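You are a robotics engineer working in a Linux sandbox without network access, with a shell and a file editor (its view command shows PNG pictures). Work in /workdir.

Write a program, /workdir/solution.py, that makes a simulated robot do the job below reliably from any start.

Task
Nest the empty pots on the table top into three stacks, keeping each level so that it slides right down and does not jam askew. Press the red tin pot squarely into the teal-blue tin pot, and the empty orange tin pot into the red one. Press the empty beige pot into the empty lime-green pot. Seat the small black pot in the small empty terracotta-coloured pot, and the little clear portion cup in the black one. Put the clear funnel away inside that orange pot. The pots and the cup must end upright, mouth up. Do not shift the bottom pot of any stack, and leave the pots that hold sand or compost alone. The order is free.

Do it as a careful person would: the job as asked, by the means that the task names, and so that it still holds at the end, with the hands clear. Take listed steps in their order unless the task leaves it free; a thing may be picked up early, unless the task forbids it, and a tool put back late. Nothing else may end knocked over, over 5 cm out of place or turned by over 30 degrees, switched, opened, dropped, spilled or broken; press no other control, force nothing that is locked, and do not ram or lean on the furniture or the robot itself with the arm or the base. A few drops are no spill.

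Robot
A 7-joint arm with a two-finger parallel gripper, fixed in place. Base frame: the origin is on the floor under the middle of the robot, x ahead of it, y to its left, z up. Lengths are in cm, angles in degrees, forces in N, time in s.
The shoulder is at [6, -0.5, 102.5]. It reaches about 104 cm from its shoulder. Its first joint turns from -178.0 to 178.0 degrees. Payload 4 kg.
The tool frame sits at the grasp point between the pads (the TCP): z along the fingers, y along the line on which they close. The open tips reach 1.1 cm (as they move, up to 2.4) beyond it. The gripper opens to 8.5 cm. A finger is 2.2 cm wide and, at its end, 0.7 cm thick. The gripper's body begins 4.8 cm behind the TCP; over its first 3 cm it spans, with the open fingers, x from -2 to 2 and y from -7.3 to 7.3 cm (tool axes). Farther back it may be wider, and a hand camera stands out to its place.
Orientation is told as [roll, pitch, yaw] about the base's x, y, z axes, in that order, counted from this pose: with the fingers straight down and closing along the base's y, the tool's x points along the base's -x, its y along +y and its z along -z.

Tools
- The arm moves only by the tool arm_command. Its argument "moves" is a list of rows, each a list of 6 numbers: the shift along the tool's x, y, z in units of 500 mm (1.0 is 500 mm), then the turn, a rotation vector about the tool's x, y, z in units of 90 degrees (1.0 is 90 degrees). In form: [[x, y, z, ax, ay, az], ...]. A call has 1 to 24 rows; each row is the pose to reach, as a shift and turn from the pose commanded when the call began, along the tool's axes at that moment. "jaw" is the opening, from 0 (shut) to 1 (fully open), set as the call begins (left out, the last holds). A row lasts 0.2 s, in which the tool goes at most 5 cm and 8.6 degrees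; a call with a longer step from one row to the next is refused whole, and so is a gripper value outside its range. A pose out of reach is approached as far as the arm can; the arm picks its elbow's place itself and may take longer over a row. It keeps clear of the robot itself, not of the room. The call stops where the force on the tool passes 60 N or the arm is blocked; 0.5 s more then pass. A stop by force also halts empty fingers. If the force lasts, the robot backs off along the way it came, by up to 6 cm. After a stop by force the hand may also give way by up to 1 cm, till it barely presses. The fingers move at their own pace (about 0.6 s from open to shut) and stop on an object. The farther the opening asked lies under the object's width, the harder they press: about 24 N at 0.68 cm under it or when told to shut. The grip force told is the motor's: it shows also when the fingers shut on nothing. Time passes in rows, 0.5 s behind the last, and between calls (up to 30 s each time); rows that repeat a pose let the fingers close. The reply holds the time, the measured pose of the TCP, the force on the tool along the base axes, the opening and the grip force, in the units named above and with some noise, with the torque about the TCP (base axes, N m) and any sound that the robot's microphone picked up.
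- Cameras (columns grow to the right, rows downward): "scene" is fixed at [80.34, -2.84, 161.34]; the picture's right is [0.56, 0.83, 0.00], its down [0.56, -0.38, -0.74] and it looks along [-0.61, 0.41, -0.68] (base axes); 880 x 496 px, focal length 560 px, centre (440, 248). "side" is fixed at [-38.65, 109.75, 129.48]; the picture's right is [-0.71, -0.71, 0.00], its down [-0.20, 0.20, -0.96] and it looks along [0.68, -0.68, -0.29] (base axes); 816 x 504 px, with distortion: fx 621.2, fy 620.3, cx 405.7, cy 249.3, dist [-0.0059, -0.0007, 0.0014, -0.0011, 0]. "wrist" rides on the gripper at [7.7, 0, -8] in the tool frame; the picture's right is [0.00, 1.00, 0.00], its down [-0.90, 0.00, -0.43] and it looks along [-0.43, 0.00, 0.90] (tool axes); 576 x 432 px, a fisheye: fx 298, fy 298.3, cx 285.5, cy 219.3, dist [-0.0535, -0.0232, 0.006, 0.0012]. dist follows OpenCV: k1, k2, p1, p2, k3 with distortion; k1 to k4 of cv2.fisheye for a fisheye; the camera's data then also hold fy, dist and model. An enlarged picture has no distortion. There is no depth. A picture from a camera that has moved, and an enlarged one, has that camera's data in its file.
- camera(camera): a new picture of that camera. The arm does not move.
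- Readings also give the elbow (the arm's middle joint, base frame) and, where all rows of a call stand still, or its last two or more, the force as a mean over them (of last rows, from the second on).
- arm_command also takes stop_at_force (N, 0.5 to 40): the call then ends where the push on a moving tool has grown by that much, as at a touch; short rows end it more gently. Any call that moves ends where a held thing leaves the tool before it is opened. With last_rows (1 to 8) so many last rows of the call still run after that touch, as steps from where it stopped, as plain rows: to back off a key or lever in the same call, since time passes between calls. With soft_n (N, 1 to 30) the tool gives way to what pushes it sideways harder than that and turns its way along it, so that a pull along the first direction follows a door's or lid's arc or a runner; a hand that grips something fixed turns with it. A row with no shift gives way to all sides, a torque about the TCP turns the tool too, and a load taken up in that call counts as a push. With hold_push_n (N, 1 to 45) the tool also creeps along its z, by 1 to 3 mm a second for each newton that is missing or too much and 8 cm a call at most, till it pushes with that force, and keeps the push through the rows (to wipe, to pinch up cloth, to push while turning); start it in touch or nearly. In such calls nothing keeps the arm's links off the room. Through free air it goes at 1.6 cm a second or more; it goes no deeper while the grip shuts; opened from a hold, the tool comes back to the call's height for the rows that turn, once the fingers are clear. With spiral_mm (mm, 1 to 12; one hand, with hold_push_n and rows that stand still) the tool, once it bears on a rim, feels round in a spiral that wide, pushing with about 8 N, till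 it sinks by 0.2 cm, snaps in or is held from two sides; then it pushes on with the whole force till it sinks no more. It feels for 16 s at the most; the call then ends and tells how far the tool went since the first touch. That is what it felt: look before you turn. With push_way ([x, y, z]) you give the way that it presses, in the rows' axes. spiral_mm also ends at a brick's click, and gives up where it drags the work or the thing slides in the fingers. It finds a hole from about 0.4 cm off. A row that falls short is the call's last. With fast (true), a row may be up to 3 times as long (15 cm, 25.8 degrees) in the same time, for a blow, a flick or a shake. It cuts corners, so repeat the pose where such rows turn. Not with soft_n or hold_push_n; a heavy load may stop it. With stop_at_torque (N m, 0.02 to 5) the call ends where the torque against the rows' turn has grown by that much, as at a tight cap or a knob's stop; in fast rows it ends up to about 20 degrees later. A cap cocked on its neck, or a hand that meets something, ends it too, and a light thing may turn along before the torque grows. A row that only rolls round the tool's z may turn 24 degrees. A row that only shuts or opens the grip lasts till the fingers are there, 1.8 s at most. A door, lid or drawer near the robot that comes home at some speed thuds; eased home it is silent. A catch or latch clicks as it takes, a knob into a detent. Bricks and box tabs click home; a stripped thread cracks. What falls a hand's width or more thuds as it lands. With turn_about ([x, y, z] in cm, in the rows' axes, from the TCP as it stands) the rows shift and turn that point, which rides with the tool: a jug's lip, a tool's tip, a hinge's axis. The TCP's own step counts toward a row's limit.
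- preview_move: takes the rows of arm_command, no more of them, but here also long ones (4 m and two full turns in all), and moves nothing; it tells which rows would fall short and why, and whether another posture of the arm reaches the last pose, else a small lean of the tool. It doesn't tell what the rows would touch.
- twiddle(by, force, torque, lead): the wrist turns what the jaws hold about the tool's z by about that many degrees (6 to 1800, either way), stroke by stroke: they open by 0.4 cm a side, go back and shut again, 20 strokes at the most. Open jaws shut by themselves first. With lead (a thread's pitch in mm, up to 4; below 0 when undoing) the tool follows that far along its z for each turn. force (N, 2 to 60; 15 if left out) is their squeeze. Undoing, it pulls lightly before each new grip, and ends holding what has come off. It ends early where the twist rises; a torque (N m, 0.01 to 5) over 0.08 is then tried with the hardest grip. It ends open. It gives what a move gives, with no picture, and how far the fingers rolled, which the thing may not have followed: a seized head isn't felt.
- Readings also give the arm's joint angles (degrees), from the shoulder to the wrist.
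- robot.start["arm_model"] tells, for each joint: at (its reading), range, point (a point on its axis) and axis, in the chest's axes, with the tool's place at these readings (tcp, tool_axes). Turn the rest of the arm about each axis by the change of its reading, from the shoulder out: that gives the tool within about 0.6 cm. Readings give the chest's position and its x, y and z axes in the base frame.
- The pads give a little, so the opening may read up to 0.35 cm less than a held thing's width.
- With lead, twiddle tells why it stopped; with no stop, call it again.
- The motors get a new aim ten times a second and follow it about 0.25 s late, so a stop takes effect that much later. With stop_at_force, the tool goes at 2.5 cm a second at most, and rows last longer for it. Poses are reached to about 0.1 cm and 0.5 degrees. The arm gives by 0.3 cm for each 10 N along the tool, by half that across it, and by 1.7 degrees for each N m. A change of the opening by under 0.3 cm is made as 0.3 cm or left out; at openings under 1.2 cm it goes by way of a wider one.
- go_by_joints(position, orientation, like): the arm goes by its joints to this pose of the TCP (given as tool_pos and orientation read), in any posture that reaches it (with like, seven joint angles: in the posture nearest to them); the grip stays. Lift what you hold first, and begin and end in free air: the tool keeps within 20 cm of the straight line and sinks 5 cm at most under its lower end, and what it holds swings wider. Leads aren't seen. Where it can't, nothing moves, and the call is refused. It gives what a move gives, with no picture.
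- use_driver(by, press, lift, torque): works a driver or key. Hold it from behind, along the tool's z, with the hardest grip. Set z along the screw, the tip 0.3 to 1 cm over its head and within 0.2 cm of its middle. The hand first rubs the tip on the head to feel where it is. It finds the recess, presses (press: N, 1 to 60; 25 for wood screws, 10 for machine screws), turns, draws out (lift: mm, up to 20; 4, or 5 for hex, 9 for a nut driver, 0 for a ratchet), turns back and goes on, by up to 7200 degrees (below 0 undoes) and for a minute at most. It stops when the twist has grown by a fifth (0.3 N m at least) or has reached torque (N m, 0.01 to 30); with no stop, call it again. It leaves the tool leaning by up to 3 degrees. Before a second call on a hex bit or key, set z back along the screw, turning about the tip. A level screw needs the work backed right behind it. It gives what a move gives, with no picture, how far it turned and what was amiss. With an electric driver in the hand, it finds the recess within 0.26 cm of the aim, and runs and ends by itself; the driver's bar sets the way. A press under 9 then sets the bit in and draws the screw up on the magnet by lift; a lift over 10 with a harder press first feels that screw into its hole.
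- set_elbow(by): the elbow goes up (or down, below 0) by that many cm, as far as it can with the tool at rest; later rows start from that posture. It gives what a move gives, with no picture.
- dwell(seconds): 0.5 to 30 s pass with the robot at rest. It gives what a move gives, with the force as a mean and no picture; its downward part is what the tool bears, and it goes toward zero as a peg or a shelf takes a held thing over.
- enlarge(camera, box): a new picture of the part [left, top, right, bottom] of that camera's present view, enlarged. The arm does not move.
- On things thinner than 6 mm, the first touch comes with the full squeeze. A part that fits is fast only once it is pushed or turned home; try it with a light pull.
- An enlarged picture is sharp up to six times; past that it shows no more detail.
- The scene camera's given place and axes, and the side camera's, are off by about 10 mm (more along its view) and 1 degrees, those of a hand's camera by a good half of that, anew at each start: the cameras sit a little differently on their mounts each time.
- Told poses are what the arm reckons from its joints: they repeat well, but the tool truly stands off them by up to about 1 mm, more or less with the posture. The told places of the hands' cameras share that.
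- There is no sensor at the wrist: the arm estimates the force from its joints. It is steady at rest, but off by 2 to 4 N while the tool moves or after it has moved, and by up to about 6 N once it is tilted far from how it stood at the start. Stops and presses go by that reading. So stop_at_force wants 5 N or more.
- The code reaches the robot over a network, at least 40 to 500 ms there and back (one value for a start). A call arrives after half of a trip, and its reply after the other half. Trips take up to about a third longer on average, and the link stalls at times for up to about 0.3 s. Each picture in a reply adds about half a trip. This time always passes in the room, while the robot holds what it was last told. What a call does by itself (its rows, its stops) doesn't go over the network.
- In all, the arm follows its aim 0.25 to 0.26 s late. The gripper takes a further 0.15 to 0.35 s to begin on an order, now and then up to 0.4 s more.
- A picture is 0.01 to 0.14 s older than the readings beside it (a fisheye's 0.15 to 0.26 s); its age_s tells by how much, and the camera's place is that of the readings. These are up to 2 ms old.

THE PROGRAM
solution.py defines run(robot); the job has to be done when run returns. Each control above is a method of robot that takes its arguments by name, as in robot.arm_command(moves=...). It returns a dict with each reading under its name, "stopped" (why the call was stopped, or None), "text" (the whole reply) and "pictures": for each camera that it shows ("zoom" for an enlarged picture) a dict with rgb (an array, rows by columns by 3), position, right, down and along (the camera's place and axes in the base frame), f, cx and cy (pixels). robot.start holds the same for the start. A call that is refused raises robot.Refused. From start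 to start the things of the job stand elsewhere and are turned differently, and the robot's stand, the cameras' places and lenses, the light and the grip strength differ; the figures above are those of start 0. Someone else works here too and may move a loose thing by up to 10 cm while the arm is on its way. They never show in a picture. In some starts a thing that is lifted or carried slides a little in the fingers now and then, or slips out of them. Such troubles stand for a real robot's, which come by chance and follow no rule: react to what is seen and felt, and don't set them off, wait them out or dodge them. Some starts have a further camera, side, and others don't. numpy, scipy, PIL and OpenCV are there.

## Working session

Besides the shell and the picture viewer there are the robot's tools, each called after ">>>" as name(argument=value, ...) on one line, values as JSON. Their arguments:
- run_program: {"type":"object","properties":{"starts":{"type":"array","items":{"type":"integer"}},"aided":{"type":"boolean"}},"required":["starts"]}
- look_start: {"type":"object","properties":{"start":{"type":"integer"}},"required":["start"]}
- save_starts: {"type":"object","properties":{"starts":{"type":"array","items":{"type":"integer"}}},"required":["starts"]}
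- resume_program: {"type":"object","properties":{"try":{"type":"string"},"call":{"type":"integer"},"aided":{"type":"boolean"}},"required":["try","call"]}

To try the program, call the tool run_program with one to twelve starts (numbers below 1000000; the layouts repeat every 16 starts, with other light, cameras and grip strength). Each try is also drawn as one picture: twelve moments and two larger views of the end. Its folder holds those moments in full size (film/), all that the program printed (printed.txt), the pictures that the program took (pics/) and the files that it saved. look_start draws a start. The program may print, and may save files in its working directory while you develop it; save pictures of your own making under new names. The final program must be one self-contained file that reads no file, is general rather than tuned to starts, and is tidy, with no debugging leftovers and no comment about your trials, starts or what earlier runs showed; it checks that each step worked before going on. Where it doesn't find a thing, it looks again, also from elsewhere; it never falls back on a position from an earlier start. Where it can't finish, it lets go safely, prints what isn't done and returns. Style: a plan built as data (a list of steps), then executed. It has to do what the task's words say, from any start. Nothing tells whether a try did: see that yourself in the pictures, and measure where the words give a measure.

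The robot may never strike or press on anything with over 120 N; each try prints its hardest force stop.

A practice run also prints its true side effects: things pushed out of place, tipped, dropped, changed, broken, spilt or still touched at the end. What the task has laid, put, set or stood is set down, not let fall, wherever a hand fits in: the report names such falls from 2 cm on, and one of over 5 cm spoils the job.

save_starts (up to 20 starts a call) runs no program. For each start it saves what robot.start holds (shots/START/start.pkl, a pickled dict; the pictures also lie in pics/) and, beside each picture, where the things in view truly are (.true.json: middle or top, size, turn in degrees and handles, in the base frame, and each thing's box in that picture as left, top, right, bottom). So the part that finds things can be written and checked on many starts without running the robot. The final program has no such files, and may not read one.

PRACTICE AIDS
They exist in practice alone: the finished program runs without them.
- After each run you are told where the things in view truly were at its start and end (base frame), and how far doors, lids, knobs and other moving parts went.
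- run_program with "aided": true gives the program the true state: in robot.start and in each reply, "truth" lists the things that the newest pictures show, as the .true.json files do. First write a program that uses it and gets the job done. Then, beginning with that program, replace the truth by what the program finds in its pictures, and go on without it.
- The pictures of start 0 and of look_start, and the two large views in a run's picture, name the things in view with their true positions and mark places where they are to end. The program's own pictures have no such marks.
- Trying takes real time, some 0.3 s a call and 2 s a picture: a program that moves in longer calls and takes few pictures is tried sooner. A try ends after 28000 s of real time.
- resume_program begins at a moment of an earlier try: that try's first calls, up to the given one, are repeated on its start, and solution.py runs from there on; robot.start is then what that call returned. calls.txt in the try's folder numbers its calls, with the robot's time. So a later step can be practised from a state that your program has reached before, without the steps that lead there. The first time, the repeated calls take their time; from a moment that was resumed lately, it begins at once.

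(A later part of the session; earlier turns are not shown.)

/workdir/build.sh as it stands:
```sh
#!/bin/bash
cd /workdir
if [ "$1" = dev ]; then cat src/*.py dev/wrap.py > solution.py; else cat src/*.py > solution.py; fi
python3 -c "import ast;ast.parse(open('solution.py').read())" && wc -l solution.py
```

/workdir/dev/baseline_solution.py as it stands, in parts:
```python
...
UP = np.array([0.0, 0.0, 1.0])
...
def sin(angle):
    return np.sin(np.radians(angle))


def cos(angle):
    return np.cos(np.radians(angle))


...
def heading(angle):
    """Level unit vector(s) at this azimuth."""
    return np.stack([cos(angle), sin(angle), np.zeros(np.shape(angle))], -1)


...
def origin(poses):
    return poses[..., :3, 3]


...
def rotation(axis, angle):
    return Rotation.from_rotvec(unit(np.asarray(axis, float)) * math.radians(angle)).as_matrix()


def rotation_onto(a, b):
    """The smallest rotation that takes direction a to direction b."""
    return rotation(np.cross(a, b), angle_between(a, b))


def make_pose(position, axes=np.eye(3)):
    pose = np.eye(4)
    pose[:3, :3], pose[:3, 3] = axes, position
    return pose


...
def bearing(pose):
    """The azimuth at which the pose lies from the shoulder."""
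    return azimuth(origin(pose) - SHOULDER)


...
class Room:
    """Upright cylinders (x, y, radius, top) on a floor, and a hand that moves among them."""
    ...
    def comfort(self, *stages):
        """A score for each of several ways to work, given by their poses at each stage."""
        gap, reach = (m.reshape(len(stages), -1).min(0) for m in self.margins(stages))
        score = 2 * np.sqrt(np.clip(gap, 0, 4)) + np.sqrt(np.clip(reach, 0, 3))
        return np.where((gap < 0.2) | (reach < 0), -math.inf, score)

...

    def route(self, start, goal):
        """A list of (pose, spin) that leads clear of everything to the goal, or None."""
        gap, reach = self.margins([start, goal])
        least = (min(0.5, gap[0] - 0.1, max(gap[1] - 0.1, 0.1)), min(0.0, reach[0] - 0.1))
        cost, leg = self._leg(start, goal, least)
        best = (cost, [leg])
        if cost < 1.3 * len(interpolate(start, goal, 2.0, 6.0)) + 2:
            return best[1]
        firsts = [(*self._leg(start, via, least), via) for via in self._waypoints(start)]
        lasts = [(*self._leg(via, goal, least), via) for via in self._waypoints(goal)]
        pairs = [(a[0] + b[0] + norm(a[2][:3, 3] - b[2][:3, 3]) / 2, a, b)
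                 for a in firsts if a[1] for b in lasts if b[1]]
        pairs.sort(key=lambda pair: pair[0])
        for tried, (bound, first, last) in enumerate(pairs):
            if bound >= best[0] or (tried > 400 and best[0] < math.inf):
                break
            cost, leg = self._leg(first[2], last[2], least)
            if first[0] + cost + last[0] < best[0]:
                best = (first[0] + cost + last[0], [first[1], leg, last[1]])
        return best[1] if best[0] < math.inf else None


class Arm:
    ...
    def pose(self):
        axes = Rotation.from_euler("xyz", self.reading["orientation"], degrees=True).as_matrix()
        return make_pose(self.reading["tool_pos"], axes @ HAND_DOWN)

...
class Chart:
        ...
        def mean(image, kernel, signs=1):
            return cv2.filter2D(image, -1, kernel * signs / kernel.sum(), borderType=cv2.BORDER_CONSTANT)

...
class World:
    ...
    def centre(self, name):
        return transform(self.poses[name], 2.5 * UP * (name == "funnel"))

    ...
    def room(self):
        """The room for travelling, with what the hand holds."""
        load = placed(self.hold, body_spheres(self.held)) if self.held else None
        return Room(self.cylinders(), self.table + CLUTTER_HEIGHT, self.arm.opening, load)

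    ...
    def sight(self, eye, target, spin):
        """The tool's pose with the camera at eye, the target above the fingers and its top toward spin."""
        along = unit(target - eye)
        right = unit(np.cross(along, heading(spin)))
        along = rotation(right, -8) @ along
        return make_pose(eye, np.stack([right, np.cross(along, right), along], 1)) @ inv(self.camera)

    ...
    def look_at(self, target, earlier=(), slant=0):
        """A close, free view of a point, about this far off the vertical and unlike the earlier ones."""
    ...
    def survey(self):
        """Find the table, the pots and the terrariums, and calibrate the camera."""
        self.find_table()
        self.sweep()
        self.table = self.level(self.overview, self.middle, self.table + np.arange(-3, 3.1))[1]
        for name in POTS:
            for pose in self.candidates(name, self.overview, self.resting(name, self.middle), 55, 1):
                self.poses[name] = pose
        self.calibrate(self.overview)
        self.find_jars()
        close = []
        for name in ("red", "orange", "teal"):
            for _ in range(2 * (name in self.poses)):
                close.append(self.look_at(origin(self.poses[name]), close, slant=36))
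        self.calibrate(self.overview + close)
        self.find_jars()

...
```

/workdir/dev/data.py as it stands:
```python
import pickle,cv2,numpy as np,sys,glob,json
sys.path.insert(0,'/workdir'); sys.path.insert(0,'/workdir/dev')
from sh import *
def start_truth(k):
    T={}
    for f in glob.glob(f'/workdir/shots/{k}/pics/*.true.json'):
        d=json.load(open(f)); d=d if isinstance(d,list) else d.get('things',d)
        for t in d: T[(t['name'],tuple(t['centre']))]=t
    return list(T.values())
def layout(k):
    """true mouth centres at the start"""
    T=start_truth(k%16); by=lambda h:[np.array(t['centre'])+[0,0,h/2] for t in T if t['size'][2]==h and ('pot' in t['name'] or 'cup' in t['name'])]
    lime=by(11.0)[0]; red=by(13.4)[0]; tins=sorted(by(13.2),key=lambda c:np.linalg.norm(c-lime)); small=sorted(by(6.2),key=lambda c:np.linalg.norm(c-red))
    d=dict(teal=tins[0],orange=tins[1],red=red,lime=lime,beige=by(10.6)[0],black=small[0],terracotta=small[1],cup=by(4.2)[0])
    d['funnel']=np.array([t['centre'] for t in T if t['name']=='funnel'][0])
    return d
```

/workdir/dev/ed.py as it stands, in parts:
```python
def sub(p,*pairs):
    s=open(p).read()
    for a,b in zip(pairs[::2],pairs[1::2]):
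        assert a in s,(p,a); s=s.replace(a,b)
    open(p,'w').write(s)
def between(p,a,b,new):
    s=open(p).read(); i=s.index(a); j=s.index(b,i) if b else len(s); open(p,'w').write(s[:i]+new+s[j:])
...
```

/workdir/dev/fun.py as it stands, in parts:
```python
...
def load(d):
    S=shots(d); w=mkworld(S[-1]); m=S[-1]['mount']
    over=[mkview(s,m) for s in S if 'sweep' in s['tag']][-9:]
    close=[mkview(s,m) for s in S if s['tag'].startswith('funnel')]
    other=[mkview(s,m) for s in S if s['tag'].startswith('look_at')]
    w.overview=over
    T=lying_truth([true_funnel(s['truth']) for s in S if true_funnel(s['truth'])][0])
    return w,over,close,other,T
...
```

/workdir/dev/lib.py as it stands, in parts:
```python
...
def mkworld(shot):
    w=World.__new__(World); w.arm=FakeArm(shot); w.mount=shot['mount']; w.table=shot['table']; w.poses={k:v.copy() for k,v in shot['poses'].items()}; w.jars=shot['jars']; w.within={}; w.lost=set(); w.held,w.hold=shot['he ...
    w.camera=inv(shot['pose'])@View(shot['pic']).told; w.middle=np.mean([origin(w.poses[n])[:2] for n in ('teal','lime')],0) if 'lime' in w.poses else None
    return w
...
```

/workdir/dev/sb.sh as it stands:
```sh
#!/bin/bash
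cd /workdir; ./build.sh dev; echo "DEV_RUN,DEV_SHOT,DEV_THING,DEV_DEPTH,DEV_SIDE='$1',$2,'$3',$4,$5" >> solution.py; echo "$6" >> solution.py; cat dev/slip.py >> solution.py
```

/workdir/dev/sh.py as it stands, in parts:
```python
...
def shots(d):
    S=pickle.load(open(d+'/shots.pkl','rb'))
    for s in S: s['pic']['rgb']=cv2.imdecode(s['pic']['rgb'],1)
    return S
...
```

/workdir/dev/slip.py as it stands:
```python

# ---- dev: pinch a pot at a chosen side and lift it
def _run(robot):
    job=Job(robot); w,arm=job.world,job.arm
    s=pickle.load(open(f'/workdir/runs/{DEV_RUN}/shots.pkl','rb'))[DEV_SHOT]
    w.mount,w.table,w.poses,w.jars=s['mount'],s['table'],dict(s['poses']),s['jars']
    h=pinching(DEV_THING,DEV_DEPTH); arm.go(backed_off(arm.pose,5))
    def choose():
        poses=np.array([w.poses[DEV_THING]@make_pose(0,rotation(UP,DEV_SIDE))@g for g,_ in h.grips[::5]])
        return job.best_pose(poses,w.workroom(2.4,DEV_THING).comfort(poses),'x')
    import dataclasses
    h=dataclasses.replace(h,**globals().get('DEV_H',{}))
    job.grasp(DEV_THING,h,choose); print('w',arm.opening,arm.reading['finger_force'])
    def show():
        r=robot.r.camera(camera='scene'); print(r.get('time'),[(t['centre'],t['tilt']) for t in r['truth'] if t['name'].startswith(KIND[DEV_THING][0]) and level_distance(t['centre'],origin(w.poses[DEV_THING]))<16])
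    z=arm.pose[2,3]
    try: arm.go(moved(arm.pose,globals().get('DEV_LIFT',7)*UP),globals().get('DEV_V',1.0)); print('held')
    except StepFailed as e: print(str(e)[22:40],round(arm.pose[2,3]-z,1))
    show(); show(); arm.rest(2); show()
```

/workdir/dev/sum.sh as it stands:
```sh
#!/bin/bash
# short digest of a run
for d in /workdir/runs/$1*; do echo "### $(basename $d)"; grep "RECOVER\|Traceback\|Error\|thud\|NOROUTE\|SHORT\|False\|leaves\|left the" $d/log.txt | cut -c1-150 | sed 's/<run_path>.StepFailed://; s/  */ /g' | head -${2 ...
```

```bash
cd /workdir && cat > dev/t_route2.py <<'E'
import sys; sys.path.insert(0,'/workdir/dev')
from lib import *
import os
rng=np.random.default_rng(1)
cache='/tmp/route_cases.pkl'
if not os.path.exists(cache):
    cases=[]
    for d in ['036_start75','028_start57','028_start58','028_start59','028_start63','028_start65','028_start69','031_start56','031_start60','031_start61','027_start48','027_start50']:
        try: S=pickle.load(open('/workdir/runs/'+d+'/shots.pkl','rb'))
        except Exception as e: print(d,e); continue
        s=[x for x in S if len(x['poses'])>=7 and x['jars'] and x['held'][0] is None][3]
        s['pic']['rgb']=cv2.imdecode(s['pic']['rgb'],1); w=mkworld(s); room=w.room()
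        P=[]
        for n in w.poses:
            t=w.centre(n)
            ways=[UP]+[UP*cos(o)+heading(a)*sin(o) for o in (18,36,48) for a in range(0,360,30)]
            poses=np.array([w.sight(t+dd*way,t,sp) for way in ways for dd in (24,31) for sp in range(0,360,30)])
            P+=list(poses[room.comfort(poses)>3.5])
        for k in range(50):
            i,j=rng.integers(len(P),size=2); cases.append((room.cylinders,room.floor,P[i],P[j]))
    pickle.dump(cases,open(cache,'wb'))
cases=pickle.load(open(cache,'rb'))
bad=[];T=[];L=[]
for k,(c,f,a,b) in enumerate(cases[:int(sys.argv[1]) if len(sys.argv)>1 else None]):
    t=time.process_time(); r=Room(c,f,2.4).route(a,b); T.append(time.process_time()-t)
    if r is None: bad.append(k)
print(len(cases),'bad',len(bad),bad[:40],'time',np.mean(T),np.max(T))
E
time python3 dev/t_route2.py
```

```text
600 bad 16 [7, 43, 110, 156, 171, 201, 218, 222, 238, 270, 324, 366, 368, 461, 483, 531] time 0.3369520758333334 2.495120088
real	3m41.459s
user	3m41.097s
sys	0m0.348s
```

```bash
cd /workdir && cat dev/ed.py && cat > /tmp/r2.py <<'E'
import sys; sys.path.insert(0,'/workdir/dev')
from lib import *
cases=pickle.load(open('/tmp/route_cases.pkl','rb'))
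bad=[7, 43, 110, 156, 171, 201, 218, 222, 238, 270, 324, 366, 368, 461, 483, 531]
for spins in ((0,-60,60),(-45,45),(0,-90,90)):
    def _waypoints(self, pose):
        out = heading(bearing(pose))
        ways = [pose[:3, 2]] + [out * sin(lean) - UP * cos(lean) for lean in (8, 28) if not self.loaded]
        shifts = ((0, 0), (-5, 0), (-12, 0), (6, 0), (13, 0), (-4, 9), (-4, -9))
        turns=[rotation(UP,sp)@rotation_onto(pose[:3, 2], way) for way in ways for sp in spins]
        poses = np.array([make_pose(origin(pose) + rise * UP + ahead * out + aside * np.cross(UP, out), turn @ pose[:3, :3])
                          for rise in (0, 4, 8, 13, 18, 24) for ahead, aside in shifts for turn in turns])
        return [pose, *poses[self.comfort(poses) > 0]]
    Room._waypoints=_waypoints
    res=[]
    for k in bad:
        c,f,a,b=cases[k]; t=time.process_time(); r=Room(c,f,2.4).route(a,b); res.append((r is not None,round(time.process_time()-t,1)))
    print(spins,res)
E
python3 /tmp/r2.py
```

```text
def sub(p,*pairs):
    s=open(p).read()
    for a,b in zip(pairs[::2],pairs[1::2]):
        assert a in s,(p,a); s=s.replace(a,b)
    open(p,'w').write(s)
def between(p,a,b,new):
    s=open(p).read(); i=s.index(a); j=s.index(b,i) if b else len(s); open(p,'w').write(s[:i]+new+s[j:])
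H,A,V,W,J=('/workdir/src/'+n for n in ('10_head.py','20_arm.py','30_vision.py','40_world.py','50_job.py'))
(0, -60, 60) [(True, 0.8), (True, 1.1), (True, 0.9), (True, 0.7), (True, 1.1), (True, 1.2), (True, 0.8), (True, 0.8), (True, 0.7), (True, 0.7), (True, 0.5), (True, 0.7), (True, 0.5), (True, 1.1), (True, 0.9), (True, 1.1)]
(-45, 45) [(True, 1.0), (True, 0.9), (True, 1.1), (True, 1.1), (True, 1.1), (True, 0.9), (True, 1.0), (True, 1.2), (True, 0.8), (True, 1.1), (True, 0.9), (True, 0.6), (True, 0.6), (True, 0.6), (True, 0.9), (True, 0.8)]
(0, -90, 90) [(True, 1.0), (True, 1.2), (True, 0.8), (True, 0.6), (True, 1.0), (True, 0.9), (True, 0.7), (True, 0.8), (True, 0.6), (True, 0.7), (True, 0.6), (True, 0.6), (True, 0.5), (True, 1.0), (True, 0.6), (True, 0.6)]
```

```bash
cd /workdir && python3 - <<'E'
import sys; sys.path.insert(0,'dev')
from ed import *
between(A,'    def _waypoints','    def route','''    def _waypoints(self, pose):
        """Poses above this one, shifted and turned; an empty hand may also point down or outward."""
        out = heading(bearing(pose))
        ways = [pose[:3, 2]] + [out * sin(lean) - UP * cos(lean) for lean in (8, 28) if not self.loaded]
        turns = [rotation(UP, spin) @ rotation_onto(pose[:3, 2], way) for way in ways for spin in (0, -60, 60)]
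        shifts = ((0, 0), (-5, 0), (-12, 0), (6, 0), (13, 0), (-4, 9), (-4, -9))
        poses = np.array([make_pose(origin(pose) + rise * UP + ahead * out + aside * np.cross(UP, out),
                                    turn @ pose[:3, :3])
                          for rise in (0, 4, 8, 13, 18, 24) for ahead, aside in shifts for turn in turns])
        return [pose, *poses[self.comfort(poses) > 0]]

''')
sub(A,'''        pairs = [(a[0] + b[0] + norm(a[2][:3, 3] - b[2][:3, 3]) / 2, a, b)
                 for a in firsts if a[1] for b in lasts if b[1]]
        pairs.sort(key=lambda pair: pair[0])
        for tried, (bound, first, last) in enumerate(pairs):''','''        pairs = [(a[0] + b[0] + math.dist(origin(a[2]), origin(b[2])) / 2, a, b)
                 for a in firsts if a[1] for b in lasts if b[1]]
        pairs.sort(key=lambda pair: pair[0])
        for tried, (bound, first, last) in enumerate(pairs[:8000]):''')
sub(W,'''            for _ in range(2 * (name in self.poses)):
                close.append(self.look_at(origin(self.poses[name]), close, slant=36))
''','''            for _ in range(2 * (name in self.poses)):
                with contextlib.suppress(StepFailed):
                    close.append(self.look_at(origin(self.poses[name]), close, slant=36))
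''')
E
time python3 dev/t_route2.py
```

```text
600 bad 0 [] time 0.37049087887666715 2.4641487669999997
real	3m43.332s
user	3m43.080s
sys	0m0.408s
```

```bash
cd /workdir && ./build.sh dev
```

```text
1712 solution.py
```

>>> run_program(starts=[75,77,78,79,80,81], aided=true)

```text
start 75: the program ran to its end; ended at 656 s after 317 calls; force stops 0; side effects: none; picture: runs/037_start75/film.png
truly, at the start (base frame, cm): tin plant pot middle [51.0, 34.8, 91.7], turned -25.0 degrees; tin plant pot middle [29.7, 29.7, 91.6], turned 135.0 degrees; tin plant pot middle [43.3, 12.9, 91.6], turned -8.0 degrees; fibre plant pot middle [49.9, 51.1, 90.3], turned 135.0 degrees; fibre plant pot middle [35.4, 45.3, 90.5], turned 135.0 degrees; spare nursery pot middle [65.1, 32.5, 88.1], turned 135.0 degrees; spare nursery pot middle [18.4, 63.6, 88.1], turned 135.0 degrees; portion cup middle [11.3, 58.0, 87.1], turned 135.0 degrees; funnel middle [24.4, 51.2, 86.6], turned 100.0 degrees; terrarium middle [7.9, 41.9, 98.5], turned 135.0 degrees; pebble middle [6.9, 44.4, 91.0], turned -176.0 degrees; pebble middle [16.0, 41.7, 90.9], turned -57.0 degrees; cork stopper middle [10.8, 24.4, 87.2], turned 135.0 degrees; pebble middle [21.3, 50.1, 85.9], turned 173.0 degrees; cork stopper middle [21.3, 15.6, 87.2], turned -175.0 degrees; planting stick middle [30.3, 53.2, 85.2], turned 78.0 degrees
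truly, at the end (base frame, cm): tin plant pot middle [29.9, 29.6, 95.4], turned -13.0 degrees; tin plant pot middle [29.9, 29.6, 91.6], turned 135.0 degrees; tin plant pot middle [29.9, 29.6, 98.3], turned 1.0 degrees; fibre plant pot middle [35.4, 45.2, 93.0], turned -153.0 degrees; fibre plant pot middle [35.5, 45.2, 90.5], turned 134.0 degrees; spare nursery pot middle [18.2, 63.9, 90.4], turned -175.0 degrees; spare nursery pot middle [18.2, 63.9, 88.1], turned 133.0 degrees; portion cup middle [18.1, 63.7, 89.8], turned -95.0 degrees; funnel middle [30.0, 29.6, 96.1], turned -56.0 degrees; cork stopper middle [21.3, 15.6, 87.2], turned -175.0 degrees; planting stick middle [28.9, 15.6, 85.2], turned 99.0 degrees; pebble middle [16.0, 41.7, 90.9], turned -57.0 degrees; cork stopper middle [10.8, 24.4, 87.2], turned 135.0 degrees; terrarium middle [7.9, 41.9, 98.5], turned 135.0 degrees; pebble middle [6.9, 44.4, 91.0], turned -176.0 degrees; pebble middle [21.3, 50.1, 85.9], turned 173.0 degrees
All steps are done.

start 77: the program ran to its end; ended at 748 s after 335 calls; force stops 0; side effects: none; picture: runs/037_start77/film.png
truly, at the start (base frame, cm): tin plant pot middle [51.0, 34.8, 91.7], turned -25.0 degrees; tin plant pot middle [29.7, 29.7, 91.6], turned 135.0 degrees; tin plant pot middle [44.3, 13.8, 91.6], turned 66.0 degrees; fibre plant pot middle [49.9, 51.1, 90.3], turned 135.0 degrees; fibre plant pot middle [35.4, 45.3, 90.5], turned 135.0 degrees; spare nursery pot middle [64.1, 27.2, 88.1], turned -28.0 degrees; spare nursery pot middle [16.3, 65.3, 88.1], turned 54.0 degrees; portion cup middle [11.3, 58.0, 87.1], turned 135.0 degrees; funnel middle [24.4, 51.2, 86.6], turned 100.0 degrees; planting stick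 middle [28.9, 15.6, 85.2], turned 99.0 degrees; cork stopper middle [21.3, 15.6, 87.2], turned -175.0 degrees
truly, at the end (base frame, cm): tin plant pot middle [30.0, 29.5, 95.4], turned -13.0 degrees; tin plant pot middle [30.0, 29.6, 91.6], turned 135.0 degrees; tin plant pot middle [29.9, 29.6, 98.2], turned 72.0 degrees; fibre plant pot middle [35.3, 45.2, 93.1], turned -154.0 degrees; fibre plant pot middle [35.4, 45.2, 90.5], turned 134.0 degrees; spare nursery pot middle [16.2, 65.6, 90.3], turned 24.0 degrees; spare nursery pot middle [16.2, 65.6, 88.1], turned 53.0 degrees; portion cup middle [16.2, 65.5, 89.7], turned -96.0 degrees; funnel middle [30.2, 29.7, 96.0], turned 92.0 degrees; pebble middle [16.0, 41.7, 90.9], turned -57.0 degrees; terrarium middle [7.9, 41.9, 98.5], turned 135.0 degrees; cork stopper middle [21.3, 15.6, 87.2], turned -175.0 degrees; cork stopper middle [10.8, 24.4, 87.2], turned 135.0 degrees; pebble middle [6.9, 44.4, 91.0], turned -176.0 degrees; planting stick middle [28.9, 15.6, 85.2], turned 99.0 degrees; pebble middle [21.3, 50.1, 85.9], turned 173.0 degrees
All steps are done.

start 78: the program ran to its end; ended at 578 s after 296 calls; force stops 0; side effects: none; picture: runs/037_start78/film.png
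truly, at the start (base frame, cm): tin plant pot middle [51.0, 34.8, 91.7], turned -25.0 degrees; tin plant pot middle [29.7, 29.7, 91.6], turned 135.0 degrees; tin plant pot middle [42.7, 11.9, 91.6], turned -113.0 degrees; fibre plant pot middle [49.9, 51.1, 90.3], turned 135.0 degrees; fibre plant pot middle [35.4, 45.3, 90.5], turned 135.0 degrees; spare nursery pot middle [65.1, 32.5, 88.1], turned 135.0 degrees; spare nursery pot middle [18.4, 63.6, 88.1], turned 135.0 degrees; portion cup middle [11.3, 58.0, 87.1], turned 135.0 degrees; funnel middle [24.4, 51.2, 86.6], turned 100.0 degrees; pebble middle [16.0, 41.7, 90.9], turned -57.0 degrees; terrarium middle [7.9, 41.9, 98.5], turned 135.0 degrees; pebble middle [6.9, 44.4, 91.0], turned -176.0 degrees; cork stopper middle [10.8, 24.4, 87.2], turned 135.0 degrees; pebble middle [21.3, 50.1, 85.9], turned 173.0 degrees; cork stopper middle [21.3, 15.6, 87.2], turned -175.0 degrees; planting stick middle [30.3, 53.2, 85.2], turned 78.0 degrees
truly, at the end (base frame, cm): tin plant pot middle [29.9, 30.0, 95.5], turned -28.0 degrees; tin plant pot middle [29.9, 30.0, 91.6], turned 135.0 degrees; tin plant pot middle [29.9, 30.0, 97.7], turned -131.0 degrees; fibre plant pot middle [35.4, 45.2, 93.3], turned 176.0 degrees; fibre plant pot middle [35.4, 45.2, 90.5], turned 134.0 degrees; spare nursery pot middle [18.3, 63.7, 90.5], turned 146.0 degrees; spare nursery pot middle [18.3, 63.7, 88.1], turned 135.0 degrees; portion cup middle [18.2, 63.7, 89.9], turned -109.0 degrees; funnel middle [30.0, 30.0, 95.5], turned -63.0 degrees; cork stopper middle [21.3, 15.6, 87.2], turned -175.0 degrees; planting stick middle [28.9, 15.6, 85.2], turned 99.0 degrees; pebble middle [16.0, 41.7, 90.9], turned -57.0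 degrees; cork stopper middle [10.8, 24.4, 87.2], turned 135.0 degrees; terrarium middle [7.9, 41.9, 98.5], turned 135.0 degrees; pebble middle [6.9, 44.4, 91.0], turned -176.0 degrees; pebble middle [21.3, 50.1, 85.9], turned 173.0 degrees
All steps are done.

start 79: the program ran to its end; ended at 1002 s after 658 calls; force stops 0; side effects: red pot tipped; red pot was not pressed home; picture: runs/037_start79/film.png
truly, at the start (base frame, cm): tin plant pot middle [60.7, -1.4, 91.7], turned -70.0 degrees; tin plant pot middle [42.0, 10.0, 91.6], turned 90.0 degrees; tin plant pot middle [39.3, -10.3, 91.6], turned 105.0 degrees; fibre plant pot middle [71.4, 10.9, 90.3], turned 90.0 degrees; fibre plant pot middle [57.0, 17.0, 90.5], turned 90.0 degrees; spare nursery pot middle [64.1, -15.9, 88.1], turned 98.0 degrees; spare nursery pot middle [58.0, 42.0, 88.1], turned 90.0 degrees; portion cup middle [49.0, 43.0, 87.1], turned 90.0 degrees; funnel middle [53.5, 28.9, 86.6], turned 55.0 degrees; terrarium middle [35.2, 34.1, 98.5], turned 90.0 degrees; pebble middle [36.3, 36.6, 91.0], turned 139.0 degrees; pebble middle [40.8, 28.2, 90.9], turned -102.0 degrees; cork stopper middle [24.9, 19.6, 87.2], turned 90.0 degrees; cork stopper middle [26.1, 6.0, 87.2], turned 140.0 degrees; pebble middle [50.4, 30.4, 85.9], turned 128.0 degrees; planting stick middle [31.4, 0.6, 85.2], turned 54.0 degrees
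truly, at the end (base frame, cm): tin plant pot middle [50.4, -3.9, 90.6], turned -66.0 degrees; tin plant pot middle [42.0, 10.0, 91.6], turned 90.0 degrees; tin plant pot middle [38.2, -10.7, 91.6], turned 107.0 degrees; fibre plant pot middle [57.1, 17.0, 92.8], turned 93.0 degrees; fibre plant pot middle [57.1, 17.0, 90.5], turned 90.0 degrees; spare nursery pot middle [64.1, -15.9, 88.1], turned 98.0 degrees; spare nursery pot middle [58.0, 42.0, 88.1], turned 90.0 degrees; portion cup middle [49.0, 43.0, 87.1], turned 90.0 degrees; funnel middle [53.5, 28.9, 86.6], turned 55.0 degrees; planting stick middle [31.4, 0.6, 85.2], turned 54.0 degrees; cork stopper middle [26.1, 6.0, 87.2], turned 140.0 degrees
press the red pot into the teal-blue one: the move was stopped: stopped in row 8: the held thing left the tool; the commanded pose is now the measured one
press the red pot into the teal-blue one: the red tin pot is not to be seen
press the red pot into the teal-blue one: the red tin pot is not to be seen
press the red pot into the teal-blue one: the red tin pot is not to be seen
seat the black pot in the terracotta one: the hand has no room to take it
seat the black pot in the terracotta one: the hand has no room to take it
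seat the black pot in the terracotta one: the hand has no room to take it
seat the black pot in the terracotta one: the hand has no room to take it
press the red pot into the teal-blue one: the red tin pot is not to be seen
press the red pot into the teal-blue one: the red tin pot is not to be seen
press the red pot into the teal-blue one: the red tin pot is not to be seen
press the red pot into the teal-blue one: the red tin pot is not to be seen
seat the black pot in the terracotta one: the hand has no room to take it
seat the black pot in the terracotta one: the hand has no room to take it
seat the black pot in the terracotta one: the hand has no room to take it
seat the black pot in the terracotta one: the hand has no room to take it
Not done: press the red pot into the teal-blue one; press the orange pot into the red one; seat the black pot in the terracotta one; seat the cup in the black pot; put the funnel away in the orange pot

start 80: the program ran to its end; ended at 666 s after 305 calls; force stops 0; side effects: none; picture: runs/037_start80/film.png
truly, at the start (base frame, cm): tin plant pot middle [47.5, 45.4, 91.7], turned -25.0 degrees; tin plant pot middle [26.2, 40.3, 91.6], turned 135.0 degrees; tin plant pot middle [37.5, 22.7, 91.6], turned 44.0 degrees; fibre plant pot middle [46.4, 61.7, 90.3], turned 135.0 degrees; fibre plant pot middle [31.8, 55.9, 90.5], turned 135.0 degrees; spare nursery pot middle [61.5, 43.1, 88.1], turned 135.0 degrees; spare nursery pot middle [11.6, 76.2, 88.1], turned -43.0 degrees; portion cup middle [7.8, 68.6, 87.1], turned 135.0 degrees; funnel middle [20.9, 61.8, 86.6], turned 100.0 degrees; cork stopper middle [7.3, 35.0, 87.2], turned 135.0 degrees; pebble middle [12.5, 52.3, 90.9], turned -57.0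 degrees; cork stopper middle [17.8, 26.2, 87.2], turned -175.0 degrees; terrarium middle [4.3, 52.5, 98.5], turned 135.0 degrees; pebble middle [3.3, 55.1, 91.0], turned -176.0 degrees; planting stick middle [25.3, 26.2, 85.2], turned 99.0 degrees; pebble middle [17.7, 60.7, 85.9], turned 173.0 degrees
truly, at the end (base frame, cm): tin plant pot middle [26.2, 40.1, 95.6], turned -6.0 degrees; tin plant pot middle [26.2, 40.1, 91.6], turned 135.0 degrees; tin plant pot middle [26.2, 40.1, 98.0], turned -35.0 degrees; fibre plant pot middle [31.8, 55.8, 92.9], turned 64.0 degrees; fibre plant pot middle [31.8, 55.7, 90.5], turned 138.0 degrees; spare nursery pot middle [11.5, 76.4, 90.6], turned -176.0 degrees; spare nursery pot middle [11.5, 76.4, 88.1], turned -45.0 degrees; portion cup middle [11.9, 76.5, 90.0], turned 40.0 degrees; funnel middle [26.2, 40.2, 95.7], turned -48.0 degrees; cork stopper middle [17.8, 26.2, 87.2], turned -175.0 degrees; cork stopper middle [7.3, 35.0, 87.2], turned 135.0 degrees; pebble middle [12.5, 52.3, 90.9], turned -57.0 degrees; planting stick middle [25.3, 26.2, 85.2], turned 99.0 degrees; terrarium middle [4.3, 52.5, 98.5], turned 135.0 degrees; pebble middle [3.3, 55.1, 91.0], turned -176.0 degrees; pebble middle [17.7, 60.7, 85.9], turned 173.0 degrees
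All steps are done.

start 81: the program ran to its end; ended at 950 s after 377 calls; force stops 0; side effects: none; picture: runs/037_start81/film.png
truly, at the start (base frame, cm): tin plant pot middle [47.5, 38.4, 91.7], turned -25.0 degrees; tin plant pot middle [26.2, 33.2, 91.6], turned 135.0 degrees; tin plant pot middle [37.2, 21.2, 91.6], turned -132.0 degrees; fibre plant pot middle [46.4, 54.7, 90.3], turned 135.0 degrees; fibre plant pot middle [31.8, 48.8, 90.5], turned 135.0 degrees; spare nursery pot middle [61.9, 32.0, 88.1], turned -69.0 degrees; spare nursery pot middle [14.8, 67.2, 88.1], turned 135.0 degrees; portion cup middle [7.8, 61.5, 87.1], turned 135.0 degrees; funnel middle [20.9, 54.7, 86.6], turned 100.0 degrees; planting stick middle [25.3, 19.1, 85.2], turned 99.0 degrees; cork stopper middle [17.8, 19.1, 87.2], turned -175.0 degrees; cork stopper middle [7.3, 27.9, 87.2], turned 135.0 degrees; pebble middle [12.5, 45.2, 90.9], turned -57.0 degrees; planting stick middle [52.2, 42.7, 85.2], turned 105.0 degrees
truly, at the end (base frame, cm): tin plant pot middle [26.5, 33.5, 95.5], turned -29.0 degrees; tin plant pot middle [26.5, 33.5, 91.6], turned 135.0 degrees; tin plant pot middle [26.5, 33.5, 98.4], turned -92.0 degrees; fibre plant pot middle [31.8, 49.0, 93.2], turned -154.0 degrees; fibre plant pot middle [31.8, 48.9, 90.5], turned 136.0 degrees; spare nursery pot middle [14.7, 67.1, 90.2], turned -21.0 degrees; spare nursery pot middle [14.7, 67.1, 88.1], turned 133.0 degrees; portion cup middle [14.7, 67.2, 89.6], turned -45.0 degrees; funnel middle [26.5, 33.6, 96.2], turned -46.0 degrees; cork stopper middle [17.8, 19.1, 87.2], turned -175.0 degrees; planting stick middle [25.3, 19.1, 85.2], turned 99.0 degrees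; pebble middle [12.5, 45.2, 90.9], turned -57.0 degrees; cork stopper middle [7.3, 27.9, 87.2], turned 135.0 degrees; terrarium middle [4.3, 45.4, 98.5], turned 135.0 degrees; pebble middle [3.3, 48.0, 91.0], turned -176.0 degrees; pebble middle [17.7, 53.6, 85.9], turned 173.0 degrees
All steps are done.
```

```bash
cd /workdir && dev/sum.sh 037
```

```text
### 037_start75
 599.2 #61 track funnel 1 False [0.12] [48.76, 28.3, 85.15] err [0.1, -0.01, 0.15] tilt 0.5/180
 614.1 #64 track funnel 1 False [0.09] [48.76, 28.29, 85.15] err [0.1, -0.02, 0.15] tilt 0.5/180
### 037_start77
 525.4 #48 track funnel 2 False [0.1, 0.12, 0.1, 0.09] [27.44, 49.47, 88.03] err [-0.24, 0.16, 0.13] tilt 109.0/71
 590.8 #59 track funnel 1 False [0.09] [27.77, 49.24, 88.03] err [0.05, -0.14, 0.13] tilt 109.0/71
 693.3 #65 track funnel 1 False [0.0] [44.02, 12.76, 85.14] err [0.02, -0.24, 0.14] tilt 0.0/180
 706.7 #68 track funnel 1 False [0.05] [43.97, 12.75, 85.18] err [0.04, -0.19, 0.18] tilt 1.3/180
### 037_start78
 522.3 #61 track funnel 1 False [0.12] [48.51, 27.0, 85.06] err [0.01, 0.0, 0.06] tilt 0.0/180
 537.4 #64 track funnel 1 False [0.09] [48.46, 27.0, 85.06] err [-0.04, -0.0, 0.06] tilt 0.0/180
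### 037_start79
 147.9 #18 SHORT [0.09, 0.1] goal [54.63, -1.44, 104.98] x [-0.0, 1.0, 0.0] z [0.12, 0.0, -0.99] room [7.27] j [1.0, 19.5, 4.5, 82.4, -2.3, 71.2, 
 147.9 #18 RECOVER the move was stopped: stopped in row 8: the held thing left the tool; the commanded pose is now the meas
 159.7 #20 within red False [0.2, 0.12] rise 0.2 off 21.88 err [10.3, 2.57, 1.17] tilt 0.0/83
 163.8 #21 track red 1 False [-0.01, 0.24, 0.18, 0.1] [60.7, -1.33, 98.47] err [10.3, 2.57, 1.17] tilt 0.0/83
 167.3 #22 track red 2 False [-0.01, 0.22, 0.18, 0.09] [60.7, -1.33, 98.47] err [10.3, 2.57, 1.17] tilt 0.0/83
 170.8 #23 track red 3 False [-0.01, 0.19, 0.16, 0.08] [60.7, -1.33, 98.47] err [10.3, 2.57, 1.17] tilt 0.0/83
 219.9 #33 track red 1 False [0.16, 0.16, 0.15] [50.78, -2.91, 98.47] err [0.38, 0.99, 1.17] tilt 0.0/83
 223.2 #34 track red 2 False [0.11, 0.11, 0.11] [50.78, -2.91, 98.47] err [0.38, 0.99, 1.17] tilt 0.0/83
 227.1 #35 track red 3 False [0.1, 0.1] [50.78, -2.91, 98.47] err [0.38, 0.99, 1.17] tilt 0.0/83
 227.1 #35 RECOVER the red tin pot is not to be seen
 237.4 #37 within red False [0.2, 0.17] rise 0.2 off 21.88 err [10.3, 2.57, 1.17] tilt 0.0/83
 242.0 #38 track red 1 False [0.02, 0.22] [60.7, -1.33, 98.47] err [10.3, 2.57, 1.17] tilt 0.0/83
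### 037_start80
 431.6 #45 NOROUTE [11.64, 71.41, 107.66] [-0.0, 0.3, -0.95] [-2.35, 22.52, 98.53] [0.26, 0.84, -0.47] [7.69, 5.25] [1.58, 3.84]
 450.2 #45 SHORT [4.82, 15.71] goal [10.24, 22.52, 98.5] x [0.41, 0.54, 0.74] z [-0.26, 0.84, -0.47] room [2.53] j [1.1, 7.5, -7.4, 145.0, -55.
 455.6 #45 SHORT [5.1, 27.81] goal [5.79, 27.45, 95.25] x [0.77, 0.45, 0.46] z [-0.15, 0.82, -0.56] room [3.41] j [4.0, 13.5, -13.9, 145.0, -56
 462.0 #45 SHORT [9.2, 45.32] goal [0.74, 21.67, 98.5] x [0.62, 0.26, 0.74] z [0.2, 0.86, -0.47] room [2.38] j [-42.7, 48.6, -90.6, 144.9, -15.
 602.6 #60 track funnel 1 False [0.11] [46.37, 37.79, 85.1] err [0.07, -0.01, 0.1] tilt 0.0/180
 619.6 #63 track funnel 1 False [0.06] [46.29, 37.8, 85.1] err [-0.01, 0.0, 0.1] tilt 0.0/180
### 037_start81
 707.4 #61 track funnel 2 False [0.03, 0.08, 0.07, 0.07] [47.89, 29.27, 85.07] err [-1.41, -6.73, 2.47] tilt 0.0/71
 776.9 #72 track funnel 1 False [0.16] [48.64, 32.31, 87.97] err [-0.08, 0.05, 0.06] tilt 109.0/71
 877.6 #78 track funnel 1 False [0.06] [42.79, 30.72, 85.07] err [-0.01, -0.08, 0.07] tilt 0.0/180
 900.6 #81 track funnel 1 False [0.08] [42.79, 30.72, 85.07] err [-0.01, -0.08, 0.07] tilt 0.0/180
```

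View /workdir/runs/037_start79/film.png

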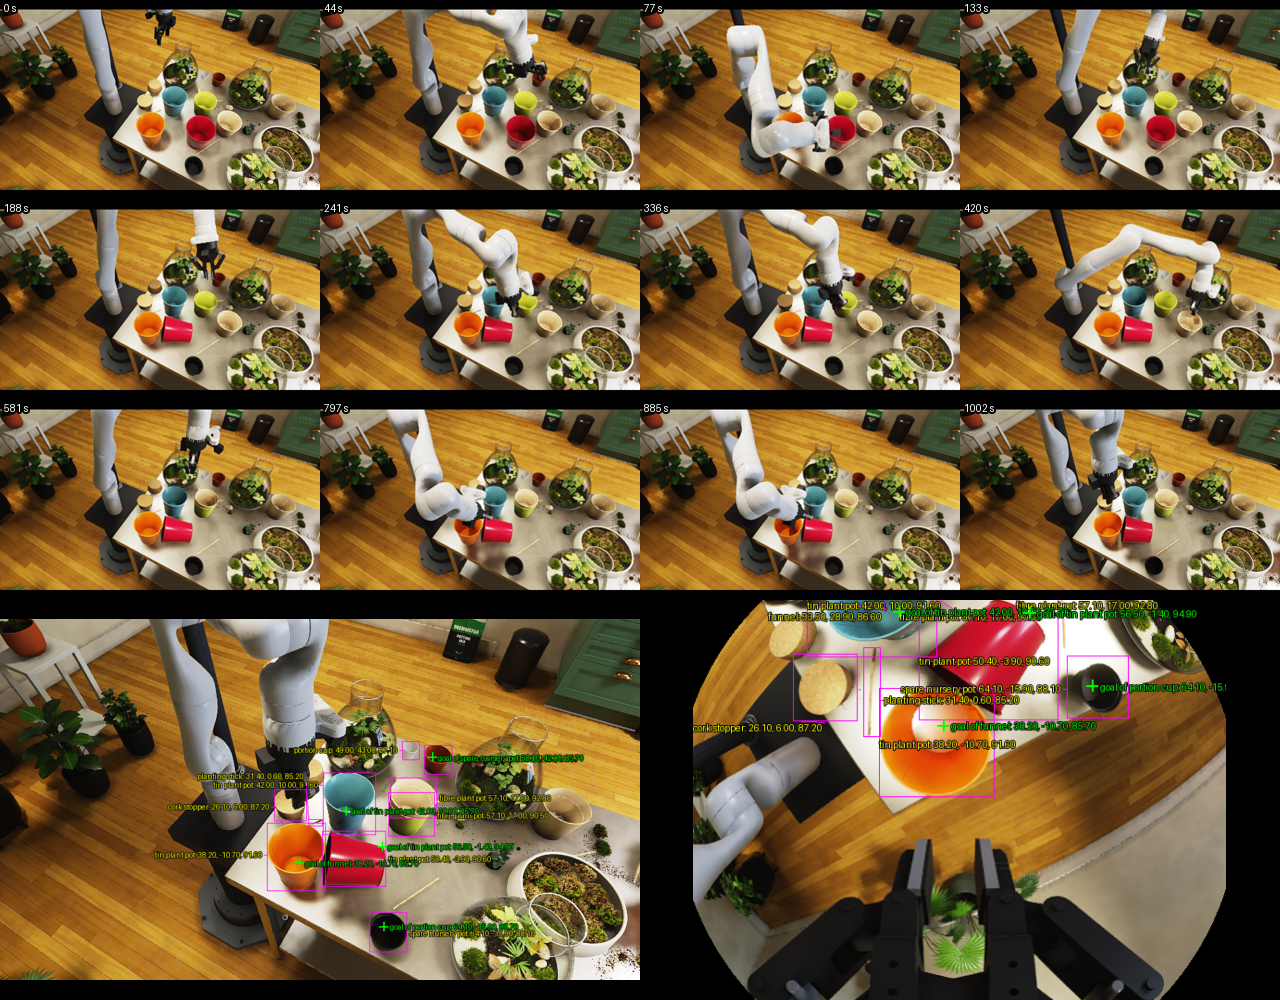

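```bash
cd /workdir && sed -n 14,26p runs/037_start79/log.txt | cut -c1-330; grep -n "" runs/037_start79/calls.txt | sed -n 66,90p; cat mont.py
```

```text
 124.8 #16   jars [[34.98, 34.09], [76.38, 38.29], [87.78, -8.21], [97.98, 12.19]]
 124.8 #16    == STEP press the red pot into the teal-blue one
 132.9 #16       pose to take it score 11.46 of 262 at [54.63, -1.33, 97.91] tilt 6.8
 137.7 #17       track red 1 True [0.64] [60.66, -1.38, 98.47] err [-0.04, 0.02, 0.07] tilt 0.0/0
 143.4 #18      track red 1 True [0.58] [60.62, -1.39, 98.47] err [-0.08, 0.01, 0.07] tilt 0.0/0
 145.5 #18     grasp z 97.98 F [1.2, -2.0, 2.4] w 0.44 19.3 
 147.9 #18     !! arm_command   [-0.1, -0.8, 0.2]
 147.9 #18     SHORT [0.09, 0.1] goal [54.63, -1.44, 104.98] x [-0.0, 1.0, 0.0] z [0.12, 0.0, -0.99] room [7.27] j [1.0, 19.5, 4.5, 82.4, -2.3, 71.2, 93.9] elbow [20.09, -0.31, 142.09] [[20.07, -0.49, 142.16]] time: 147.9 tool_pos: [54.63, -1.35, 104.97] orientation: [7.0, 0.2, -89.8] contact_force: [-0.1, -0.8, 0.2] moment: [0.
 147.9 #18     RECOVER <run_path>.StepFailed: the move was stopped: stopped in row 8: the held thing left the tool; the commanded pose is now the measured one
 159.7 #20     nested red 2 0.0 shift [-0.53, 1.09, -0.62] err [-9.81, 15.66, 4.34] tilt 9.4/83
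 159.7 #20    within red False [0.2, 0.12] rise 0.2 off 21.88 err [10.3, 2.57, 1.17] tilt 0.0/83
 159.7 #20     locate red
 163.8 #21      track red 1 False [-0.01, 0.24, 0.18, 0.1] [60.7, -1.33, 98.47] err [10.3, 2.57, 1.17] tilt 0.0/83
66:66 138.9 s arm_command
67:67 142.3 s arm_command
68:68 143.4 s dwell
69:69 143.5 s camera
70:70 145.5 s arm_command
71:71 147.9 s arm_command
72:72 149.5 s dwell
73:73 151.5 s arm_command
74:74 154.1 s arm_command
75:75 155.2 s dwell
76:76 155.2 s camera
77:77 158.7 s arm_command
78:78 159.7 s dwell
79:79 159.8 s camera
80:80 162.8 s arm_command
81:81 163.8 s dwell
82:82 164.2 s camera
83:83 166.2 s arm_command
84:84 167.3 s dwell
85:85 167.4 s camera
86:86 169.7 s arm_command
87:87 170.8 s dwell
88:88 170.8 s camera
89:89 176.5 s arm_command
90:90 178.7 s arm_command
#!/usr/bin/env python3
"""mont.py out cols scale files..."""
import sys,cv2,numpy as np,os
def mont(out,ims,cols,scale=1.0,labels=None):
    h=max(i.shape[0] for i in ims); w=max(i.shape[1] for i in ims)
    ims=[cv2.copyMakeBorder(i,0,h-i.shape[0],0,w-i.shape[1],0) for i in ims]
    if scale!=1: ims=[cv2.resize(i,None,fx=scale,fy=scale,interpolation=cv2.INTER_AREA if scale<1 else cv2.INTER_CUBIC) for i in ims]
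    if labels:
        for i,l in zip(ims,labels):
            cv2.putText(i,l,(3,13),0,0.45,(0,0,0),3); cv2.putText(i,l,(3,13),0,0.45,(255,255,255),1)
    while len(ims)%cols: ims.append(np.zeros_like(ims[0]))
    cv2.imwrite(out,np.vstack([np.hstack(ims[k:k+cols]) for k in range(0,len(ims),cols)]))
if __name__=='__main__':
    fs=sys.argv[4:]
    mont(sys.argv[1],[cv2.imread(f) for f in fs],int(sys.argv[2]),float(sys.argv[3]),[os.path.basename(f)[:-4] for f in fs])
```

```bash
cd /workdir && sed -n 63,66p runs/037_start79/calls.txt; dev/sb.sh 037_start79 17 red 3.0 270 "DEV_LIFT=10"
```

```text
63 136.6 s arm_command
64 137.7 s dwell
65 137.7 s camera
66 138.9 s arm_command
1712 solution.py
```

>>> resume_program(try="runs/037_start79", call=65, aided=true)

```text
start 79: the program ran to its end; ended at 161 s after 15 calls; force stops 0; side effects: red pot was not pressed home; picture: runs/038_start79/film.png
truly, at the start (base frame, cm): tin plant pot middle [60.7, -1.4, 91.7], turned -70.0 degrees; tin plant pot middle [42.0, 10.0, 91.6], turned 90.0 degrees; tin plant pot middle [39.3, -10.3, 91.6], turned 105.0 degrees; fibre plant pot middle [71.4, 10.9, 90.3], turned 90.0 degrees; fibre plant pot middle [57.0, 17.0, 90.5], turned 90.0 degrees; spare nursery pot middle [64.1, -15.9, 88.1], turned 98.0 degrees; spare nursery pot middle [58.0, 42.0, 88.1], turned 90.0 degrees; portion cup middle [49.0, 43.0, 87.1], turned 90.0 degrees; funnel middle [53.5, 28.9, 86.6], turned 55.0 degrees; terrarium middle [35.2, 34.1, 98.5], turned 90.0 degrees; pebble middle [36.3, 36.6, 91.0], turned 139.0 degrees; pebble middle [40.8, 28.2, 90.9], turned -102.0 degrees; cork stopper middle [24.9, 19.6, 87.2], turned 90.0 degrees; cork stopper middle [26.1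, 6.0, 87.2], turned 140.0 degrees; pebble middle [50.4, 30.4, 85.9], turned 128.0 degrees; planting stick middle [31.4, 0.6, 85.2], turned 54.0 degrees
truly, at the end (base frame, cm): tin plant pot middle [58.8, -8.2, 91.7], turned -67.0 degrees; tin plant pot middle [42.0, 10.0, 91.6], turned 90.0 degrees; tin plant pot middle [39.3, -10.3, 91.6], turned 105.0 degrees; fibre plant pot middle [71.4, 10.9, 90.3], turned 90.0 degrees; fibre plant pot middle [57.0, 17.0, 90.5], turned 90.0 degrees; spare nursery pot middle [64.4, -16.6, 88.1], turned 96.0 degrees; spare nursery pot middle [58.0, 42.0, 88.1], turned 90.0 degrees; portion cup middle [49.0, 43.0, 87.1], turned 90.0 degrees; funnel middle [53.5, 28.9, 86.6], turned 55.0 degrees; planting stick middle [67.4, -1.6, 85.2], turned 63.0 degrees; pebble middle [87.0, -11.2, 91.0], turned -137.0 degrees; terrarium middle [87.9, -8.5, 98.5], turned 90.0 degrees; planting stick middle [31.4, 0.6, 85.2], turned 54.0 degrees; creeping fig plant middle [82.6, 15.4, 87.6], turned 90.0 degrees; pebble middle [95.0, -4.4, 90.9], turned 118.0 degrees; pebble middle [95.0, -7.1, 90.6], turned -132.0 degrees
w 0.44 19.4
stopped in row 11: 10.0
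None [([58.8, -8.2, 91.7], 0)]
None [([58.8, -8.2, 91.7], 0)]
None [([58.8, -8.2, 91.7], 0)]
```

```bash
cd /workdir && dev/sb.sh 037_start79 17 red 3.0 180 "DEV_LIFT=7;DEV_H=dict(holding=0.3)"
```

```text
1712 solution.py
```

>>> resume_program(try="runs/037_start79", call=65, aided=true)

```text
start 79: the program ran to its end; ended at 157 s after 15 calls; force stops 0; side effects: red pot is still touched; picture: runs/039_start79/film.png
truly, at the start (base frame, cm): tin plant pot middle [60.7, -1.4, 91.7], turned -70.0 degrees; tin plant pot middle [42.0, 10.0, 91.6], turned 90.0 degrees; tin plant pot middle [39.3, -10.3, 91.6], turned 105.0 degrees; fibre plant pot middle [71.4, 10.9, 90.3], turned 90.0 degrees; fibre plant pot middle [57.0, 17.0, 90.5], turned 90.0 degrees; spare nursery pot middle [64.1, -15.9, 88.1], turned 98.0 degrees; spare nursery pot middle [58.0, 42.0, 88.1], turned 90.0 degrees; portion cup middle [49.0, 43.0, 87.1], turned 90.0 degrees; funnel middle [53.5, 28.9, 86.6], turned 55.0 degrees; terrarium middle [35.2, 34.1, 98.5], turned 90.0 degrees; pebble middle [36.3, 36.6, 91.0], turned 139.0 degrees; pebble middle [40.8, 28.2, 90.9], turned -102.0 degrees; cork stopper middle [24.9, 19.6, 87.2], turned 90.0 degrees; cork stopper middle [26.1, 6.0, 87.2], turned 140.0 degrees; pebble middle [50.4, 30.4, 85.9], turned 128.0 degrees; planting stick middle [31.4, 0.6, 85.2], turned 54.0 degrees
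truly, at the end (base frame, cm): tin plant pot middle [60.7, -1.2, 98.6], turned -68.0 degrees; tin plant pot middle [42.0, 10.0, 91.6], turned 90.0 degrees; tin plant pot middle [39.3, -10.3, 91.6], turned 105.0 degrees; fibre plant pot middle [71.4, 10.9, 90.3], turned 90.0 degrees; fibre plant pot middle [57.0, 17.0, 90.5], turned 90.0 degrees; spare nursery pot middle [64.1, -15.9, 88.1], turned 98.0 degrees; spare nursery pot middle [58.0, 42.0, 88.1], turned 90.0 degrees; portion cup middle [49.0, 43.0, 87.1], turned 90.0 degrees; funnel middle [53.5, 28.9, 86.6], turned 55.0 degrees; planting stick middle [67.1, -1.7, 85.2], turned 60.0 degrees; planting stick middle [31.4, 0.6, 85.2], turned 54.0 degrees; planting stick middle [59.0, 26.2, 85.2], turned 33.0 degrees; cork stopper middle [26.1, 6.0, 87.2], turned 140.0 degrees; stray moss clump middle [71.4, 23.3, 85.6], turned 159.0 degrees; moss scrap middle [85.2, 2.2, 85.5], turned 158.0 degrees; pebble middle [87.0, -11.2, 91.0], turned -137.0 degrees
w 0.44 19.1
held
None [([60.7, -1.2, 98.6], 1)]
None [([60.7, -1.2, 98.6], 1)]
None [([60.7, -1.2, 98.6], 1)]
```

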